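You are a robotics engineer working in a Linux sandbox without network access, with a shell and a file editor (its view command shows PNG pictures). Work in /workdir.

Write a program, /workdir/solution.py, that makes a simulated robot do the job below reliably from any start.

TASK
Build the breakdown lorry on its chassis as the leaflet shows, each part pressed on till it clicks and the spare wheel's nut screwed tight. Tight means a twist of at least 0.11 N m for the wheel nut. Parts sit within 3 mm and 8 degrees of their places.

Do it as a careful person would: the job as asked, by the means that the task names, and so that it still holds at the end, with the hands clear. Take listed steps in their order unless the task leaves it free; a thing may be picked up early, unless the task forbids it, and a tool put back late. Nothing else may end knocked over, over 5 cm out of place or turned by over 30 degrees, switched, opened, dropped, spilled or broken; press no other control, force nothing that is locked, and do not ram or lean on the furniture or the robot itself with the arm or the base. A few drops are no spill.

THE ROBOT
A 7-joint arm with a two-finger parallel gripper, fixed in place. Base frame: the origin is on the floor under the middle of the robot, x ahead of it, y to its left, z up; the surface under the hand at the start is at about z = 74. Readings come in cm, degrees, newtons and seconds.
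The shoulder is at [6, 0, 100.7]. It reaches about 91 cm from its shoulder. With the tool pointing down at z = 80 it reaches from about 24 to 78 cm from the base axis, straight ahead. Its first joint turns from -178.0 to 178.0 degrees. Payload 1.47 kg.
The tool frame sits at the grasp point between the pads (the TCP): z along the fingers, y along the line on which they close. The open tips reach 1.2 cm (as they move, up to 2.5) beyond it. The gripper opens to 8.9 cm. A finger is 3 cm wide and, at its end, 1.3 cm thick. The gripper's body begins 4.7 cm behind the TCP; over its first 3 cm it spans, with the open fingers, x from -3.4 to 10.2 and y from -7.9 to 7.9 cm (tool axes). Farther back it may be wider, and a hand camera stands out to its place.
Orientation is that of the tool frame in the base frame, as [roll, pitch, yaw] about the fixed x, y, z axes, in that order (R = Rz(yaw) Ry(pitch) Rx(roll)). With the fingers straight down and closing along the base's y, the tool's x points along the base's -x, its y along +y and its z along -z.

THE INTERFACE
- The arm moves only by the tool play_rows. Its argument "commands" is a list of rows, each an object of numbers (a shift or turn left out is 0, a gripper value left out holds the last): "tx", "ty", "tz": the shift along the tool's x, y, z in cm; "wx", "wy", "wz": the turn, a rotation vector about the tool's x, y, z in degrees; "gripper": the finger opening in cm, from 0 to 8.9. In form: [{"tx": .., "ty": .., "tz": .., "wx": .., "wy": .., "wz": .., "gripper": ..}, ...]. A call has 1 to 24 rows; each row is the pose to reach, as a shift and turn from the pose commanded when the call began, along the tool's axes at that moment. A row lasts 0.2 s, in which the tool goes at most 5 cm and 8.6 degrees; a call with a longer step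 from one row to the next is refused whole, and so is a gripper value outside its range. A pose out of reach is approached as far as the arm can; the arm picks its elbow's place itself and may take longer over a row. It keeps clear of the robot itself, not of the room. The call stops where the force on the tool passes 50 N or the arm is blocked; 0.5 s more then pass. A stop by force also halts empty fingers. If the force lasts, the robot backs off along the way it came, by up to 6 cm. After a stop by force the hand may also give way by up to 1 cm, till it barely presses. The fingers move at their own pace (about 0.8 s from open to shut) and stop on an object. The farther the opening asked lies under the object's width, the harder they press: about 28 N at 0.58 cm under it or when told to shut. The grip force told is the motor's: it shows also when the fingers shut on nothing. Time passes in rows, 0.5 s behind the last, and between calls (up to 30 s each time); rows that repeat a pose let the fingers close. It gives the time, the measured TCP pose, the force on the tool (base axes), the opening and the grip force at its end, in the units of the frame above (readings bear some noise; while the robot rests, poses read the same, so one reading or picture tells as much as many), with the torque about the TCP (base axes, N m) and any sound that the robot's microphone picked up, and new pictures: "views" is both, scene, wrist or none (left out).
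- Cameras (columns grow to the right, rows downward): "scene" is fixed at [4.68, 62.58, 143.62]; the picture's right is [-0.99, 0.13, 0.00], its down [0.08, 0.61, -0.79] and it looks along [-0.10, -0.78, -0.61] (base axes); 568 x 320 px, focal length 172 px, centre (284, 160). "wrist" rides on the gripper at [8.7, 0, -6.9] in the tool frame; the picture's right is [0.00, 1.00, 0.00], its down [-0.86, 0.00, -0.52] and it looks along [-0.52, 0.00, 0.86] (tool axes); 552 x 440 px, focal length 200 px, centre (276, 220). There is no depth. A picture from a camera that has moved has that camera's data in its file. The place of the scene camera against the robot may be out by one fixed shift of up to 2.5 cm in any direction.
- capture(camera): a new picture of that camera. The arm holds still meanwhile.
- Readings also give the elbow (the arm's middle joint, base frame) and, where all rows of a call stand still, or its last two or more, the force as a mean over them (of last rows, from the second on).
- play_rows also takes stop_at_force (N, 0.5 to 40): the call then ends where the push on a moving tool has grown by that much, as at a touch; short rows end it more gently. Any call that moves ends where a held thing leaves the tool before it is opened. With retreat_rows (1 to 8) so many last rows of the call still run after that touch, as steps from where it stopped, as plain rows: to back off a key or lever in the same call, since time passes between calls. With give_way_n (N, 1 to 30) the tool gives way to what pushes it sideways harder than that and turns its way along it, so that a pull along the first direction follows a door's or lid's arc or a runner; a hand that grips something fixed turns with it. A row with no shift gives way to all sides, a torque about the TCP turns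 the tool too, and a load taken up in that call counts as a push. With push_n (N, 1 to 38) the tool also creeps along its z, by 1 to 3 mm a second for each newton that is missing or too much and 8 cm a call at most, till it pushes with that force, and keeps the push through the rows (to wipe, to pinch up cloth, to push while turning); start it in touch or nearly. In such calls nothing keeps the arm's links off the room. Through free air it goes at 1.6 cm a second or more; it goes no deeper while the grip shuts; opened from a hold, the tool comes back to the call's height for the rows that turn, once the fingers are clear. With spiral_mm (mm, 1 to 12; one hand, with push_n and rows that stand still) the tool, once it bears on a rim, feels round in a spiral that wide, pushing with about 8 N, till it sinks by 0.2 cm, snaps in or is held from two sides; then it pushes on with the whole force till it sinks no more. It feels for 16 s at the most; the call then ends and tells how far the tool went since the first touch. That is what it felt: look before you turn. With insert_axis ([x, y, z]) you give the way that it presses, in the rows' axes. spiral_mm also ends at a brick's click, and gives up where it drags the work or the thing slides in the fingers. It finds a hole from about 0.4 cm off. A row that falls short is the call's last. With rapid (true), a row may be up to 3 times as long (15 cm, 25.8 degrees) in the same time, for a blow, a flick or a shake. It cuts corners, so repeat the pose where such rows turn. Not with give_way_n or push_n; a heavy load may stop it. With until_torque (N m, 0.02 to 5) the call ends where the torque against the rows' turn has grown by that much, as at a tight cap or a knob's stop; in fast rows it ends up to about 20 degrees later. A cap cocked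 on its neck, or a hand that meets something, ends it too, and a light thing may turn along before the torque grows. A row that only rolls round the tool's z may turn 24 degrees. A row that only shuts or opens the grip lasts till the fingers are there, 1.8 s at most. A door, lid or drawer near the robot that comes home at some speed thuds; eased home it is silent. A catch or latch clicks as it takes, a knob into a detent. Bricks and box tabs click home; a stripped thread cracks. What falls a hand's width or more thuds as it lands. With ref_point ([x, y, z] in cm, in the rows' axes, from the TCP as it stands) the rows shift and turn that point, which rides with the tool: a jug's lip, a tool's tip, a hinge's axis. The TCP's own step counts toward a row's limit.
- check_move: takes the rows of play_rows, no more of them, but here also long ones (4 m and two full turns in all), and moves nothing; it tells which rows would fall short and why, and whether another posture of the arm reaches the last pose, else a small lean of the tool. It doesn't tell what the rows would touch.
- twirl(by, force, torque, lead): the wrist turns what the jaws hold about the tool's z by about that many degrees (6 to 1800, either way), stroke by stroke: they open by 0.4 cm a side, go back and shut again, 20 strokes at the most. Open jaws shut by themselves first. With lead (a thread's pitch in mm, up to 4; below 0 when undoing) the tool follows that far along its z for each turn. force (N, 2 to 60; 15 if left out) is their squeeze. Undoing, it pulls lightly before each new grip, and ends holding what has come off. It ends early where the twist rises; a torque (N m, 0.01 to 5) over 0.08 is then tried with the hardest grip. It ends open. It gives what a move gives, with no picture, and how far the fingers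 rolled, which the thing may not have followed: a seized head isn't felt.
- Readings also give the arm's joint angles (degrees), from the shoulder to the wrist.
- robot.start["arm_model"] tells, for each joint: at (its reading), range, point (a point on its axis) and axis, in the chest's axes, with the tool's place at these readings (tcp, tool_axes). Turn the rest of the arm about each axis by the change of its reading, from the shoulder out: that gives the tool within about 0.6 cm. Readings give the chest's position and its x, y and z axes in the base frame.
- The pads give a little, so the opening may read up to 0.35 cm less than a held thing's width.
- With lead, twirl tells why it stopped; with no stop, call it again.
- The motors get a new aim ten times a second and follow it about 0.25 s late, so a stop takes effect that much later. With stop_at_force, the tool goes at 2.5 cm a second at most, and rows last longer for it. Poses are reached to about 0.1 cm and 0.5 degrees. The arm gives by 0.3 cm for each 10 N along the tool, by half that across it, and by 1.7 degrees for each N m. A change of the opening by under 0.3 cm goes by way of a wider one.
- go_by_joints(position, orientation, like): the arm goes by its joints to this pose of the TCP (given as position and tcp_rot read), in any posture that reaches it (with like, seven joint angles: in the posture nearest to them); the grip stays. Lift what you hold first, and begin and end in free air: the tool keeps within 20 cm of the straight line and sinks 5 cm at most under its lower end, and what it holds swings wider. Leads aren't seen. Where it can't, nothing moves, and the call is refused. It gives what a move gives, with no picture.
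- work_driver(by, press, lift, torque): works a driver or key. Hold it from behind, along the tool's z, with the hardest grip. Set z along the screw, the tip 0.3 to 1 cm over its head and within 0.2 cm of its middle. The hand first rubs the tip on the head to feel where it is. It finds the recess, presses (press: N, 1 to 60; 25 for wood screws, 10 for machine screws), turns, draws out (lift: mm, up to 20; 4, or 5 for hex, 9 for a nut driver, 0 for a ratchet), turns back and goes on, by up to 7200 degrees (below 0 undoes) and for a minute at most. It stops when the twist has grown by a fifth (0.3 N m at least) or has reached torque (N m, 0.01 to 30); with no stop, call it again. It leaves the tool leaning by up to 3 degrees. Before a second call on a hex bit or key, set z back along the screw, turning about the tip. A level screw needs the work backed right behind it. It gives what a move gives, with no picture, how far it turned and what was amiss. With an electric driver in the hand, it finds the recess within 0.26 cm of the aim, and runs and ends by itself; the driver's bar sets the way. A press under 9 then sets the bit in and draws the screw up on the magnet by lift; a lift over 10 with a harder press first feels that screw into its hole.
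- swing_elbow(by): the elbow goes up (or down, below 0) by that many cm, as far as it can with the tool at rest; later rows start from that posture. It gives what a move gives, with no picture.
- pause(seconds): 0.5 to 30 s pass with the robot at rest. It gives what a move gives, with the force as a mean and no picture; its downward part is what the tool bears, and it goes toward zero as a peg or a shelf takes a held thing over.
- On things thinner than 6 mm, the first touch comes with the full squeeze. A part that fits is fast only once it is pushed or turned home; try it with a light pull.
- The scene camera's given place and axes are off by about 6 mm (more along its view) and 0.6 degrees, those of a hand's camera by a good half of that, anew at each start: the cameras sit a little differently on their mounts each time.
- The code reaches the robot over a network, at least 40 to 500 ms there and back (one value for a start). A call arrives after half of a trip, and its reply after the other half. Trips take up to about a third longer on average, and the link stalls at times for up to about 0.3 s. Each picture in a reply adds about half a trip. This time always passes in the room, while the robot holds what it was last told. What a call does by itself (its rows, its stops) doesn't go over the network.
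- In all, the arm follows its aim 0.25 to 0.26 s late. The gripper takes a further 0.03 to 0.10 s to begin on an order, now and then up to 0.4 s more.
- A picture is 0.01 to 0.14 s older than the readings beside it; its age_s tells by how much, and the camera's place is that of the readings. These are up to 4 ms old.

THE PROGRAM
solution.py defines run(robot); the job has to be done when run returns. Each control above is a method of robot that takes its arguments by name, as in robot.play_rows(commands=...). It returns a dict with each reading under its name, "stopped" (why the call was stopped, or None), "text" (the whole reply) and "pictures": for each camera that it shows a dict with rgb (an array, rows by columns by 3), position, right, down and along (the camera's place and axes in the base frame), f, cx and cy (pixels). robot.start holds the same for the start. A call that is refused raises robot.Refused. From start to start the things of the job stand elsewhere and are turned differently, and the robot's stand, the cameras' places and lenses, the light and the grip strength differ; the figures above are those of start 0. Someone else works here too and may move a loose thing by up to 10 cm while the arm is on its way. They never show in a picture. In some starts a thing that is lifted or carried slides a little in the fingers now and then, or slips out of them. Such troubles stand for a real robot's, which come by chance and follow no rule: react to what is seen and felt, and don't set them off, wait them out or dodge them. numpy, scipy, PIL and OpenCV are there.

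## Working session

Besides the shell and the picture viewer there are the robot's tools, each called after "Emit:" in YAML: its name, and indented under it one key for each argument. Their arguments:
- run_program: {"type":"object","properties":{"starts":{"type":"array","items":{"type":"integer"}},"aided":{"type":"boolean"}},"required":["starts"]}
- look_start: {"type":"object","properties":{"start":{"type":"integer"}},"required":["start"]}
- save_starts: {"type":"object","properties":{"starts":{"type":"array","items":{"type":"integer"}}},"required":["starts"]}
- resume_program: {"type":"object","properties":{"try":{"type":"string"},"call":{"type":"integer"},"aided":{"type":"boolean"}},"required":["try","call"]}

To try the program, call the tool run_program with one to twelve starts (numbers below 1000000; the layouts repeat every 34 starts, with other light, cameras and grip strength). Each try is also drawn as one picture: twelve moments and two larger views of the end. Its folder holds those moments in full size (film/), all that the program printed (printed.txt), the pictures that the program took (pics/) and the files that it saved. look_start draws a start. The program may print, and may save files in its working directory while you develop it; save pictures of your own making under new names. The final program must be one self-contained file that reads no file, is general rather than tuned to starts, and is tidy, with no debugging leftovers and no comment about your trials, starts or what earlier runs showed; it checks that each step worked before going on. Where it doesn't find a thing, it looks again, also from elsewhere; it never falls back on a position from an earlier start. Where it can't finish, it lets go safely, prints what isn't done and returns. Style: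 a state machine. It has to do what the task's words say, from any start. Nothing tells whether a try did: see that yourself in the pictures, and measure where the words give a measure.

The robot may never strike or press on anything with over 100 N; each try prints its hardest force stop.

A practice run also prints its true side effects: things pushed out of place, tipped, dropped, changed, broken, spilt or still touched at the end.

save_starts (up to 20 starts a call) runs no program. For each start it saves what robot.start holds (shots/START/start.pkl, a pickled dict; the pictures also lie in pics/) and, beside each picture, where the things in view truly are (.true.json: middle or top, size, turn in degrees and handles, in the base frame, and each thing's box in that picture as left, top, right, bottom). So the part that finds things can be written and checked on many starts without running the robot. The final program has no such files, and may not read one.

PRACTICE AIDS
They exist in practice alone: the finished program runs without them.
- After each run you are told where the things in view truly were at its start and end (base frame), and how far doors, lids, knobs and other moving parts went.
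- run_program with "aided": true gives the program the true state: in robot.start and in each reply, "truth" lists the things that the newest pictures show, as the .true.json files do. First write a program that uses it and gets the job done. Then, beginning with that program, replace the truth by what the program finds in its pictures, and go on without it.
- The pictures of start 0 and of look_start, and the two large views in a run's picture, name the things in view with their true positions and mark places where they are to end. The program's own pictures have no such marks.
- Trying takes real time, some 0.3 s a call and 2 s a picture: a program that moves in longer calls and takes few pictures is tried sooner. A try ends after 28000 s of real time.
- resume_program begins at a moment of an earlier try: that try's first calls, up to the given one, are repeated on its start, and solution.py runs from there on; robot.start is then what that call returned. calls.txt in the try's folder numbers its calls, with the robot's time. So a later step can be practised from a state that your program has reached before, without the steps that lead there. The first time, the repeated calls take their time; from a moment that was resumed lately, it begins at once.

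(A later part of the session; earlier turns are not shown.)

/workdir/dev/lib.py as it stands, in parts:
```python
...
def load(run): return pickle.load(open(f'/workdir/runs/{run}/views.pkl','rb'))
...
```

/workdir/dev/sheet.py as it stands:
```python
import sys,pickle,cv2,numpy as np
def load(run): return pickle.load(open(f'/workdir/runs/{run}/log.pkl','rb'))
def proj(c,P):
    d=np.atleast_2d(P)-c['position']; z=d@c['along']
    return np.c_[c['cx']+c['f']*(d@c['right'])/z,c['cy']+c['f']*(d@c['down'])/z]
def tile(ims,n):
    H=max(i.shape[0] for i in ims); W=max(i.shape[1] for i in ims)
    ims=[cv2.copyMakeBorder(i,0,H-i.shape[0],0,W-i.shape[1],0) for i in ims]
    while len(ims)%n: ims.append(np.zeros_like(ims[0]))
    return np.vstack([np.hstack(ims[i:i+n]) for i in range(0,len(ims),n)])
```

```bash
cd /workdir && cat dev/lib.py dev/show.py dev/t_find.py dev/t_study.py dev/t_plan.py /tmp/ed.py; ls runs; ls runs/011_start0 | head; cat /tmp/an.py
```

```text
import sys,glob,pickle,time,os
sys.path.insert(0,'/workdir/dev')
from sheet import tile
for _f in sorted(glob.glob('/workdir/src/[a-y]_*.py')): exec(compile(open(_f).read(),_f,'exec'))
np.set_printoptions(precision=2,suppress=True,linewidth=190)
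TN={'lorry seat':'seat','lorry cab':'cab','front bumper':'bumper','lorry bonnet':'bonnet'}
OX={'dashboard':-.36,'bumper':.15,'bonnet':.07,'crane jib':-1.3}
def toolof(r): return pose(r['position'],Rotation.from_euler('xyz',r['tcp_rot'],degrees=True).as_matrix())
def mkview(cam,r): return View(cam,r['pictures']['wrist'],toolof(r),r['finger_gap'])
def truepose(t):
    n=TN.get(t['name'],t['name']); R=rot(Z*t['yaw'])
    if n=='lorry chassis': return pose((*t['centre'][:2],80.6),R)
    return pose(np.array([*t['centre'][:2],t['foot_top_z'][0]])+R@(X*OX.get(n,0)),R)
def truths(L):
    T={}
    for _,r in L:
        for t in r.get('truth',[]): T[(t['name'],tuple(np.round(t['centre'])))]=t
    return list(T.values())
def datasets():
    for f in sorted(glob.glob('/workdir/runs/00[89]_*/log.pkl'),key=lambda f:int(f.split('start')[1].split('/')[0])):
        yield int(f.split('start')[1].split('/')[0]),pickle.load(open(f,'rb'))
def overlay(v,things,S=2,box=None,gamma=.8):
    x0,y0,x1,y1=box or (0,0,552,440)
    im=cv2.warpAffine(v.rgb[:,:,::-1],np.array([[S,0,-x0*S],[0,S,-y0*S]],float),(int((x1-x0)*S),int((y1-y0)*S)),flags=cv2.INTER_CUBIC)
    im=(255*(im/255.)**gamma).astype(np.uint8)
    for sh,at in things:
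        i,o=sh.edges_seen(apply(inv(at),v.eye)); P=apply(at,sh.edge[i]); ok=v.shows(P)
        for p,k in zip((v.project(P)[ok]-(x0,y0))*S,o[ok]): cv2.circle(im,(int(p[0]*16),int(p[1]*16)),11,(255,255,0) if k else (0,255,0),-1,cv2.LINE_AA,4)
    return im
def zoom(v,things,size=240,pad=10):
    sh,at=things[0]; uv=v.project(apply(at,sh.vertices)); c=(uv.min(0)+uv.max(0))/2; h=(uv.max(0)-uv.min(0)).max()/2+pad
    return cv2.resize(overlay(v,things,size/2/h,(*(c-h),*(c+h))),(size,size))
import zlib
def load(run): return pickle.load(open(f'/workdir/runs/{run}/views.pkl','rb'))
def scene(d):
    cam=Camera(); cam.mount=d['mount']
    v=View(cam,dict(rgb=cv2.imdecode(d['jpg'],1),f=d['f'],cx=276,cy=220),d['tool'],d['gap'])
    B=Bench(); B.chassis=d['chassis']; B.trays=[(tray_rim(*h[:2]),a) for h,a in d['trays']]
    if d.get('table'): B.table=np.unpackbits(np.frombuffer(zlib.decompress(d['table']),np.uint8))[:GRID[...,0].size].reshape(GRID.shape[:2])>0
    B.mounted=[(KINDS[n],p) for n,p in d['mounted'][:-1]]
    for n,p in d['mounted'][-1:]: B.loose=[Part(KINDS[n],p)]; B.mount(B.loose[0],p)
    B.loose=[Part(KINDS[n],a,s) for n,a,s in d['loose']]
    return v,B
def grid(ims,n):
    ims=list(ims); ims+=[ims[0]*0]*(-len(ims)%n)
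    return np.vstack([np.hstack(ims[i:i+n]) for i in range(0,len(ims),n)])
def crop(v,point,radius,size=200,label='',things=()):
    c=v.project(np.array(point,float)); h=radius*v.f/max(apply(inv(v.pose),np.array(point,float))[2],3)
    im=cv2.resize(overlay(v,things,size/2/h,(*(c-h),*(c+h)),.75),(size,size))
    cv2.putText(im,label,(2,11),0,.38,(255,0,255),1); return im
def light_view(d):
    cam=Camera(); cam.mount=d['mount']
    return View(cam,dict(rgb=cv2.imdecode(d['jpg'],1),f=d['f'],cx=276,cy=220),d['tool'],d['gap'])
def true_of(d,name): return [t for t in d['truth'] or [] if TN.get(t['name'],t['name'])==name]
# show.py kind ncol size run:lo-hi[:state] ...   crops round the true place
from lib import *
name=sys.argv[1]; ims=[]
for a in sys.argv[4:]:
    run,rng,*st=a.split(':'); lo,hi=map(int,rng.split('-'))
    for d in load(run):
        if lo<=d['call']<=hi and (not st or d['state'] in st):
            v=light_view(d)
            for t in true_of(d,name)[:1]:
                if v.shows(np.array([t['centre']],float))[0]: ims.append(crop(v,t['centre'],KINDS[name].shape.radius*1.15,int(sys.argv[3]),f"{run[9:]} {d['call']} t{t['tilt']} y{t['yaw']:.0f}"))
cv2.imwrite('/tmp/o.png',grid(ims,int(sys.argv[2])))
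from lib import *
def sets():
    for s,L in datasets():
        cam=Camera(); V=[mkview(cam,r) for _,r in L if 'wrist' in (r.get('pictures') or {})]
        yield f'old{s}',V,truths(L),cam
def newsets(runs):
    for run in runs:
        L=load(run); i=[k for k,d in enumerate(L) if d['state']!='survey'][0]; _,B=scene(L[i])
        V=[light_view(dict(d,mount=L[i]['mount'])) for d in L[:i]]
        T={(t['name'],tuple(np.round(t['centre']))):t for d in L[:i] for t in d['truth']}
        yield run,V,list(T.values()),B
if __name__=='__main__':
  for run,V,T,B in newsets(sys.argv[1:]):
    B.loose=[]; t0=time.time(); F=[]; acc=B.accept
    def spy(found,least): F.extend(found); acc(found,least)
    B.accept=spy; B.find_parts(V,SEEN); T=[t for t in T if TN.get(t['name'],t['name']) in KINDS]
    def right(p): return [t for t in T if TN.get(t['name'],t['name'])==p.kind.name and np.linalg.norm(t['centre'][:2]-p.middle[:2])<1.2]
    o=[]
    for p in sorted(B.loose,key=lambda p:p.score):
        r=right(p); bad='' if r and (r[0]['tilt'] or p.kind.same(p.at,truepose(r[0]))) else '?' if r else '!GHOST%s'%p.middle
        if bad or len(o)<3: o.append(f'{p.kind.name}{bad} {p.score:.2f}')
    G=sorted({id(p):p for p in F if not right(p) and B.has_room(p)}.values(),key=lambda p:-p.score)[:2]
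    print(run,'%.0fs'%(time.time()-t0),'; '.join(o),'| missing',[k.name for k in B.missing()],'| ghosts',[(p.kind.name,round(p.score,2)) for p in G])
# rivals' features for close pairs of views
from lib import *
out=[]
for run in sys.argv[2:]:
    L=load(run); i=0
    while i<len(L)-1:
        if not(L[i]['state']==L[i+1]['state']=='locate' and L[i+1]['call']-L[i]['call']<3): i+=1; continue
        j=i
        while j<len(L) and L[j]['state']=='locate' and j<i+4: j+=1
        V=[light_view(d) for d in L[i:i+2]]; _,B=scene(L[i+1]); d=L[i+1]; i=j
        for t in d['truth']:
            n=TN.get(t['name'],t['name'])
            if n not in KINDS or t['tilt'] or t['centre'][2]>80 or KINDS[n].round or t not in L[i-j+L.index(d) -1 if 0 else 0]['truth']+d['truth']: continue
            k=KINDS[n]; at=truepose(t); c=np.array(t['centre'])
            if not all(v.shows(apply(at,k.shape.vertices)).mean()>.9 and np.linalg.norm(v.eye-c)<33 for v in V): continue
            others=[b for b in B.bodies() if not overlap(b,(k.shape,at))]
            rows=[]
            for a in k.look_alikes(at):
                a=shifted(a,(apply(at,k.shape.middle)-apply(a,k.shape.middle))*(1,1,0)); s=B.sighting(V,k,a,others)
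                E=[Edges(v,k.shape,s.at,1.5,others) for v in V]
                rows.append((k.same(s.at,at),s.at[2,2],s.score,sum(e.support() for e in E),sum(e.size.sum() for e in E),np.hstack([patches(v,k.shape,s.at,others) for v in V])))
            out.append((run,d['call'],n,n==d['part'][0],rows))
pickle.dump(out,open(sys.argv[1],'wb'))
from lib import *
import json
class R: pass
def layout(s):
    st=pickle.load(open(f'/workdir/shots/{s}/start.pkl','rb')); T={}
    for f in glob.glob(f'/workdir/shots/{s}/pics/*.true.json'):
        d=json.load(open(f)); d=d if isinstance(d,list) else d.get('things',d)
        for t in d: T[(t['name'],tuple(t['centre']))]=t
    T=list(T.values()); r=R(); r.start=st; arm=Arm(r); B=Bench()
    stacks=sorted([t['centre'] for t in T if t['name']=='exhaust stack'],key=lambda c:-c[1])
    yaw=-45 if s==9 else -90; R_=rot(Z*yaw); c=np.array([*stacks[0][:2],80.6])-R_@(22.5,-14,0)
    ch=[t for t in T if t['name']=='lorry chassis']
    if ch and np.linalg.norm(c[:2]-ch[0]['centre'][:2])>.3: print('chassis guess off',c,ch[0]['centre'])
    B.chassis=truepose(ch[0]) if ch else pose(c,R_)
    B.trays=[(tray_rim(13,12.5),B.chassis@pose((x,-5,-6.6))) for x in(-31,31)]
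    for t in T:
        n=TN.get(t['name'],t['name'])
        if n in KINDS:
            at=truepose(t)
            if t['tilt']:
                k=KINDS[n]; rest=k.rests[1 if n=='light bar' else 2]; at=spin(Z,t['yaw']+(180 if n=='dashboard' else 0)-heading(rest[:,1])+90)@rest; at=shifted(at,np.r_[t['centre'][:2]-apply(at,k.shape.middle)[:2],74])
            B.loose.append(Part(KINDS[n],at))
    B.table=(np.abs(apply(inv(B.chassis),GRID)[...,:2]-(0,5))<(56,35)).all(2)
    return arm,B
if __name__=='__main__':
  for s in map(int,sys.argv[1:]):
    arm,B=layout(s); out=[]; t0=time.time()
    for n,pl in LEAFLET:
        c=[p for p in B.loose if p.kind.name==n]
        if not c: B.mounted.append((KINDS[n],pose(pl))); continue
        part=c[0]; P=plan_mounting(arm,B,part,pose(pl),part)
        for _ in range(3):
            if P is not None: break
            t1=time.time(); Q=plan_set_down(arm,B,part,pose(pl))
            out.append(f'[{n} r={np.hypot(*(part.at[:2,3]-(6,0))):.0f} '+('STUCK]' if Q is None else f'lean {lean(part.at@Q.grasp.tool):.0f}->{lean(Q.goal@Q.grasp.tool):.0f} tilt {between(Q.goal[:3,2],Z):.0f} {time.time()-t1:.0f}s]'))
            if Q is None: break
            part.at=Q.goal
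            if between(Q.goal[:3,2],Z)<25: part.at=pose((*Q.goal[:2,3],B.floor(Q.goal[:3,3])),aligning(Q.goal[:3,2],Z)@Q.goal[:3,:3])
            P=plan_mounting(arm,B,part,pose(pl),part)
        if P is None: pass
        else:
            g=P.grasp; tl=B.chassis@P.goal@g.tool; loc=P.goal@g.tool; tip=apply(loc,Z*tip_reach(g.width))-pl
            if len(sys.argv)==2: print(n.ljust(14),'w %.1f q %.2f lean %.0f toolx %4.0f'%(g.width,g.quality,lean(tl),heading(loc[:,0])),'tip',tip,'room %.2f %.2f'%(Station(arm,B,part.at,part).clearance(part.at@g.tool,g.width,g.width+.6),Station(arm,B,B.chassis@P.goal,part).clearance(tl,g.width,g.width+.6)))
            elif g.quality<0 or lean(tl)>1: out.append(f'{n} q={g.quality:.1f} lean {lean(tl):.0f}')
        B.loose.remove(part); B.mounted.append((part.kind,pose(pl)))
    print(s,'%.0fs'%(time.time()-t0),'; '.join(out))
def sub(f,a,b,n=1):
    f='/workdir/'+f; s=open(f).read(); assert s.count(a)>=1 and (n==0 or s.count(a)==n),(f,a,s.count(a)); open(f,'w').write(s.replace(a,b))
def between(f,a,b,new):
    f='/workdir/'+f; s=open(f).read(); i=s.index(a); j=s.index(b,i) if b else len(s); open(f,'w').write(s[:i]+new+s[j:])
002_start1
004_start6
005_start6
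006_start14
007_start14
008_start9
009_start0
009_start12
009_start13
009_start14
009_start16
009_start17
009_start19
009_start22
009_start25
009_start27
009_start28
009_start6
010_start17
011_start0
011_start12
011_start14
011_start19
011_start22
011_start25
calls.txt
film
film.png
pics
printed.txt
snaps.pkl
solution.py
trace.txt
views.pkl
import pickle,numpy as np
np.set_printoptions(precision=0,suppress=True,linewidth=200)
D=pickle.load(open('/tmp/s1.pkl','rb'))+pickle.load(open('/tmp/s2.pkl','rb'))
for c,lam,eps in [(.4,0,.2),(.4,.25,.2),(.55,.25,.2)]:
    print('c',c,'lam',lam,'eps',eps)
    for n in sorted({d[2] for d in D}):
        M=[];U=[]
        for run,call,k,tgt,rows in D:
            if k!=n: continue
            ev=np.array([r[3]-c*r[4]+lam*r[5][0]@(np.log(eps+r[5][1])-np.log(eps+r[5][2])) for r in rows]); ok=np.array([r[0] for r in rows]); up=np.array([r[1]>.9 for r in rows])
            if (~ok&up).any(): M.append(ev[ok].max()-ev[~ok&up].max())
            if (~up).any(): U.append(ev[ok].max()-ev[~up].max())
        q=lambda M: np.percentile(M,[0,10,50]) if M else ''
        print('  ',n.ljust(14),len(U),'yaw',q(M),'tip',q(U))
c,lam,eps=.4,.25,.2
for run,call,k,tgt,rows in D:
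    if k not in('bonnet','bumper','crane post'): continue
    e=np.array([r[3]-c*r[4] for r in rows]); p=np.array([lam*r[5][0]@(np.log(eps+r[5][1])-np.log(eps+r[5][2])) for r in rows]); ok=np.array([r[0] for r in rows])
    ev=e+p; i=np.flatnonzero(ok)[ev[ok].argmax()]; j=np.flatnonzero(~ok)[ev[~ok].argmax()]
    if ev[i]-ev[j]<8: print(run,call,k,tgt,'up %.0f edge %.0f col %.0f'%(rows[j][1],e[i]-e[j],p[i]-p[j]))
```

```bash
cd /workdir && head -c 5000 runs/011_start0/trace.txt; echo; grep -n -A3 "screw" runs/011_start0/trace.txt | cut -c1-900 | head -12; python - <<'E'
import sys; sys.path.insert(0,'dev')
from lib import *
for s in (0,9,12,33):
    st=pickle.load(open(f'shots/{s}/start.pkl','rb')); print(s, st['position'], st['chest position'])
E
python dev/t_plan.py 0 1 2 3 9 33 2>&1 | tail; sed -n 1,200p start0/pics/000_scene.true.json 2>/dev/null | head -5
```

```text
[14 48s] survey>choose [61.99 -7.01 80.57] -89.9 mount [-0.19  0.    0.24  0.12  0.37  0.11] missing []
[14 48s] choose>locate ==== battery pack try 1
[17 85s] locate>prepare  views 3 scores [0.76 0.7  0.61 0.61] up 1.00 est-true [-0.01 -0.06 -0.  ] 0.3 tilt 0
[17 85s] prepare>approach final True w 2.6 q 1.87 lean 0 tip [0.   0.   1.25]
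[25 101s] grip>carry gap 2.61 force 27.9
     held [-0.01 -0.01 -0.   -0.01  0.19  0.  ] 0.74
[26 105s] align>press chassis [-0.    0.   -0.04] est-true [-0.05  0.02 -0.01] -0.1 tilt 0
     ! 31 press TOUCH10 snap [1.4, 0.0, -2.3] [62.02, -8.32, 84.33]  
[31 114s] press>release off [ 0.03 -0.01  0.03] F [ 1.4  0.  -2.3]
[33 117s] release>choose est-true [-0.01 -0.01 -0.03] 0.1 tilt 0
[33 117s] choose>locate ==== drive motor try 1
[37 129s] locate>prepare  views 2 scores [0.71 0.65 0.47 0.47] up 1.00 est-true [ 0.05 -0.06  0.  ] -0.2 tilt 0
[37 129s] prepare>approach final True w 4.4 q 1.42 lean 0 tip [ 0.   -0.    0.45]
[44 146s] grip>carry gap 4.4 force 27.7
     held [-0.14 -0.01  0.08 -0.    1.   -0.  ] 0.78
[45 150s] align>press chassis [ 0.02  0.02 -0.08] est-true [ 0.05  0.03 -0.02] -0.1 tilt 1
     ! 50 press TOUCH11 snap [5.2, -0.6, -1.7] [62.06, 2.98, 83.41]  
[50 159s] press>release off [ 0.06 -0.03  0.05] F [ 5.2 -0.6 -1.7]
[52 163s] release>choose est-true [ 0.    0.01 -0.03] 0.0 tilt 0
[52 163s] choose>locate ==== dashboard try 1
[54 170s] locate>prepare  views 2 scores [0.83 0.73 0.58 0.51] up 1.00 est-true [ 0.03 -0.07 -0.  ] -0.5 tilt 0
[54 170s] prepare>approach final True w 1.4 q 0.78 lean 10 tip [0.   1.51 1.25]
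[62 188s] grip>carry gap 1.4 force 28.3
     held [ 0.03 -0.01  0.02 -0.    0.23 -0.  ] 0.66
[63 191s] align>press chassis [-0.01 -0.01  0.11] est-true [ 0.02  0.03 -0.07] 0.1 tilt 0
     ! 67 press TOUCH10 snap [0.9, -0.6, 0.6] [63.06, -1.93, 84.27]  
[67 199s] press>release off [-0.   -0.03 -0.01] F [ 0.9 -0.6  0.6]
[69 202s] release>choose est-true [-0.02  0.03 -0.03] 0.1 tilt 0
[69 202s] choose>locate ==== seat try 1
[71 209s] locate>prepare  views 2 scores [0.79 0.58 0.57 0.56] up 1.00 est-true [ 0.03 -0.05 -0.  ] 0.9 tilt 0
[71 209s] prepare>approach final True w 2.4 q 1.76 lean 0 tip [-0.05  0.    1.15]
[79 225s] grip>carry gap 2.4 force 28.2
     held [-0.04 -0.   -0.01  0.   -0.    0.  ] 0.60
[80 230s] align>press chassis [0.01 0.02 0.1 ] est-true [ 0.01  0.05 -0.  ] -0.6 tilt 0
     ! 85 press None snap [-2.4, 0.3, 5.0] [60.54, -5.06, 84.21]  
[85 238s] press>release off [-0.02 -0.02 -0.  ] F [-2.4  0.3  5. ]
[87 242s] release>choose est-true [ 0.06  0.01 -0.03] 0.2 tilt 0
[87 242s] choose>locate ==== seat try 1
[89 251s] locate>prepare  views 2 scores [0.82 0.63 0.61 0.58] up 1.00 est-true [-0.01 -0.06 -0.  ] 0.4 tilt 0
[89 251s] prepare>approach final True w 1.0 q 1.27 lean 0 tip [0.6  0.4  3.05]
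[94 265s] grip>carry gap 1.01 force 28.3
     held [-0.01  0.01  0.03  0.   -0.11  0.  ] 0.67
[96 271s] align>press chassis [-0.03 -0.01  0.04] est-true [0.01 0.04 0.01] -0.4 tilt 0
     ! 101 press None snap [-1.8, -0.9, 5.2] [63.84, -5.72, 86.13]  
[101 280s] press>release off [ 0.05 -0.04  0.03] F [-1.8 -0.9  5.2]
[103 283s] release>choose est-true [-0.01  0.01 -0.03] 0.3 tilt 0
[103 283s] choose>locate ==== cab try 1
[105 291s] locate>prepare  views 2 scores [0.82 0.73 0.54 0.53] up 1.00 est-true [ 0.02 -0.04 -0.  ] -0.4 tilt 0
[105 291s] prepare>approach final True w 6.0 q 2.00 lean 0 tip [ 0.   -0.    5.45]
[113 307s] grip>carry gap 6.0 force 27.3
     held [ 0.02 -0.03  0.08 -0.02  0.34 -0.01] 0.68
[114 310s] align>press chassis [ 0.01 -0.02 -0.03] est-true [ 0.06  0.04 -0.01] 0.3 tilt 0
     ! 119 press None snap [1.2, 0.0, 3.4] [61.94, -3.72, 88.19]  
[119 319s] press>release off [-0.02 -0.01  0.09] F [1.2 0.  3.4]
[121 324s] release>choose est-true [-0.04 -0.01 -0.03] 0.2 tilt 0
[121 324s] choose>locate ==== bumper try 1
[127 351s] locate>prepare  views 4 scores [0.77 0.77 0.75 0.74] up 1.00 est-true [-0.02  0.02  0.  ] 0.6 tilt 0
[127 351s] prepare>approach final True w 1.6 q 0.59 lean 0 tip [ 0.   -0.    0.85]
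[132 363s] grip>carry gap 1.61 force 27.7
     held [ 0.01 -0.01 -0.04 -0.   -0.15 -0.  ] 0.65
[133 368s] align>press chassis [0.04 0.01 0.23] est-true [ 0.02  0.   -0.01] -0.1 tilt 0
     ! 138 press TOUCH10 snap [-1.6, -0.8, 1.1] [61.94, 7.59, 83.95]  
[138 377s] press>release off [ 0.04 -0.    0.03] F [-1.6 -0.8  1.1]
[140 380s] release>choose est-true [-0.    0.04 -0.03] 0.5 tilt 0
[140 380s] choose>locate ==== bonnet try 1
[146 406s] locate>prepare  views 4 scores [0.74 0.73 0.71 0.71] up -1.00 est-true [0.01 0.11 3.76] 0.3 tilt 0
[146 406s] prepare>approach final False w 5.8 q 0.00 lean 40 tip [-0.23  0.    1.  ]
[153 429s] grip>carry gap 5.82 force 28.1
     held [-0.02 -0.02 -0.07  0.    0.27 -0.01] 0.68
[155 436s] align>set_down chassis [0. 0. 0.] mid-true [-0.    0.09  0.02] tilt 90
     ! 157 set_down TOUCH10 None [0.1, -0.3, 0.4] [56.22, 21.11, 79.5]  
[159 444s] set_down>choose 
[159 444s] choose>locate ==== bonne
107:[234 641s] press>screw off [ 0.03 -0.02  0.59] F [-0.3  0.4  0.3]
108-t: 703.4 | position: [61.93, -14.12, 86.0] | tcp_rot: [179.9, 0.7, 160.1] | ft_force: [0.6, -0.4, 0.1] | mean force: [0.03, -0.04, -0.12] | ft_torque: [0.0, -0.01, 0.0] | finger_gap: 3.9 | finger_force: 0.2 | joint angles: [20.8, 33.2, -41.9, 99.2, 26.0, 56.9, 169.1] | elbow: [25.41, 3.51, 123.13] | chest position: [-0.01, -0.0, 100.68] | chest axes: [[1.0, 0.0, 0.0], [0.0, 1.0, 0.0], [0.0, 0.0, 1.0]] | fingers rolled: 1100.0 | strokes: 7 {'stopped': None, 't': 703.4, 'position': [61.93, -14.12, 86.0], 'tcp_rot': [179.9, 0.7, 160.1], 'ft_force': [0.6, -0.4, 0.1], 'mean force': [0.03, -0.04, -0.12], 'ft_torque': [0.0, -0.01, 0.0], 'finger_gap': 3.9, 'finger_force': 0.2, 'joint angles': [20.8, 33.2, -41.9, 99.2, 26.0, 56.9, 169.1], 'elbow': [25.41, 3.51, 123.13], 'chest position':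 [-0.01, -0.0, 100.68], 'chest axes': [[1.0, 0.0, 0.0], [0.0, 1.0, 0.0], [0.0, 0.0, 1.0]], 'fingers rolled'
109-t: 764.2 | position: [61.95, -14.11, 85.77] | tcp_rot: [-180.0, 0.4, 160.3] | ft_force: [0.2, -0.4, -0.2] | mean force: [0.28, -0.06, 0.11] | ft_torque: [0.01, 0.0, 0.01] | finger_gap: 3.9 | finger_force: 0.0 | joint angles: [17.9, 32.3, -38.3, 99.2, 23.4, 56.3, 170.6] | elbow: [25.16, 2.72, 123.26] | chest position: [-0.01, -0.0, 100.68] | chest axes: [[1.0, 0.0, 0.0], [0.0, 1.0, 0.0], [0.0, 0.0, 1.0]] | fingers rolled: 900.0 | strokes: 6 {'stopped': None, 't': 764.2, 'position': [61.95, -14.11, 85.77], 'tcp_rot': [-180.0, 0.4, 160.3], 'ft_force': [0.2, -0.4, -0.2], 'mean force': [0.28, -0.06, 0.11], 'ft_torque': [0.01, 0.0, 0.01], 'finger_gap': 3.9, 'finger_force': 0.0, 'joint angles': [17.9, 32.3, -38.3, 99.2, 23.4, 56.3, 170.6], 'elbow': [25.16, 2.72, 123.26], 'chest position': [-0.01, -0.0, 100.68], 'chest axes': [[1.0, 0.0, 0.0], [0.0, 1.0, 0.0], [0.0, 0.0, 1.0]], 'fingers roll
110:     ! 237 screw the twist at the wrist rose to the torque asked for None [0.7, 0.6, -0.6] [61.88, -14.11, 85.71]  
111-t: 788.3 | position: [61.88, -14.11, 85.71] | tcp_rot: [-179.0, 0.3, -124.7] | ft_force: [0.7, 0.6, -0.6] | mean force: [0.33, 0.0, 0.0] | ft_torque: [0.03, -0.01, 0.01] | finger_gap: 3.9 | finger_force: 0.2 | joint angles: [7.2, 28.3, -24.8, 100.7, 14.3, 53.1, 101.2] | elbow: [24.4, -0.04, 124.42] | chest position: [-0.01, -0.0, 100.68] | chest axes: [[1.0, 0.0, 0.0], [0.0, 1.0, 0.0], [0.0, 0.0, 1.0]] | fingers rolled: 135.0 | strokes: 3 | stopped: the twist at the wrist rose to the torque asked for {'stopped': 'the twist at the wrist rose to the torque asked for', 't': 788.3, 'position': [61.88, -14.11, 85.71], 'tcp_rot': [-179.0, 0.3, -124.7], 'ft_force': [0.7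, 0.6, -0.6], 'mean force': [0.33, 0.0, 0.0], 'ft_torque': [0.03, -0.01, 0.01], 'finger_gap': 3.9, 'finger_force': 0.2, 'joint angles': [7.2, 28.3, -24.8, 100.7, 14.3, 53.1, 101.2], 'elbow': [24.4, -0.04, 124.42], 'chest posi
112:[237 788s] screw>release off [-0.11 -0.03  0.11] F [0.33 0.   0.  ]
113-[239 792s] release>choose est-true [ 0.09  0.02 -0.03] 0.0 tilt 0
114-[239 792s] choose>locate ==== light bar try 1
115-[241 802s] locate>prepare  views 2 scores [0.74 0.41 0.41 0.4 ] up 1.00 est-true [0.04 0.03 0.  ] 0.3 tilt 0
0 [43.24, -25.5, 100.8] [-0.01, -0.0, 100.68]
9 [16.11, 38.54, 103.21] [-0.0, 0.01, 100.69]
12 [44.9, -11.13, 106.28] [-0.0, -0.01, 100.68]
33 [35.41, -28.02, 110.12] [-0.0, -0.01, 100.7]
0 12s [crane post r=81 lean 30->30 tilt 0 5s]
1 3s crane jib q=-0.3 lean 10
2 4s bonnet q=0.5 lean 20; crane jib q=0.7 lean 10
3 3s crane jib q=-0.1 lean 20
9 11s drive motor q=0.7 lean 10; bonnet q=1.1 lean 20; [wheel nut r=77 lean 20->20 tilt 0 4s]; [light bar r=85 STUCK]; crane jib q=0.8 lean 10
33 4s light bar q=-0.3 lean 0
```

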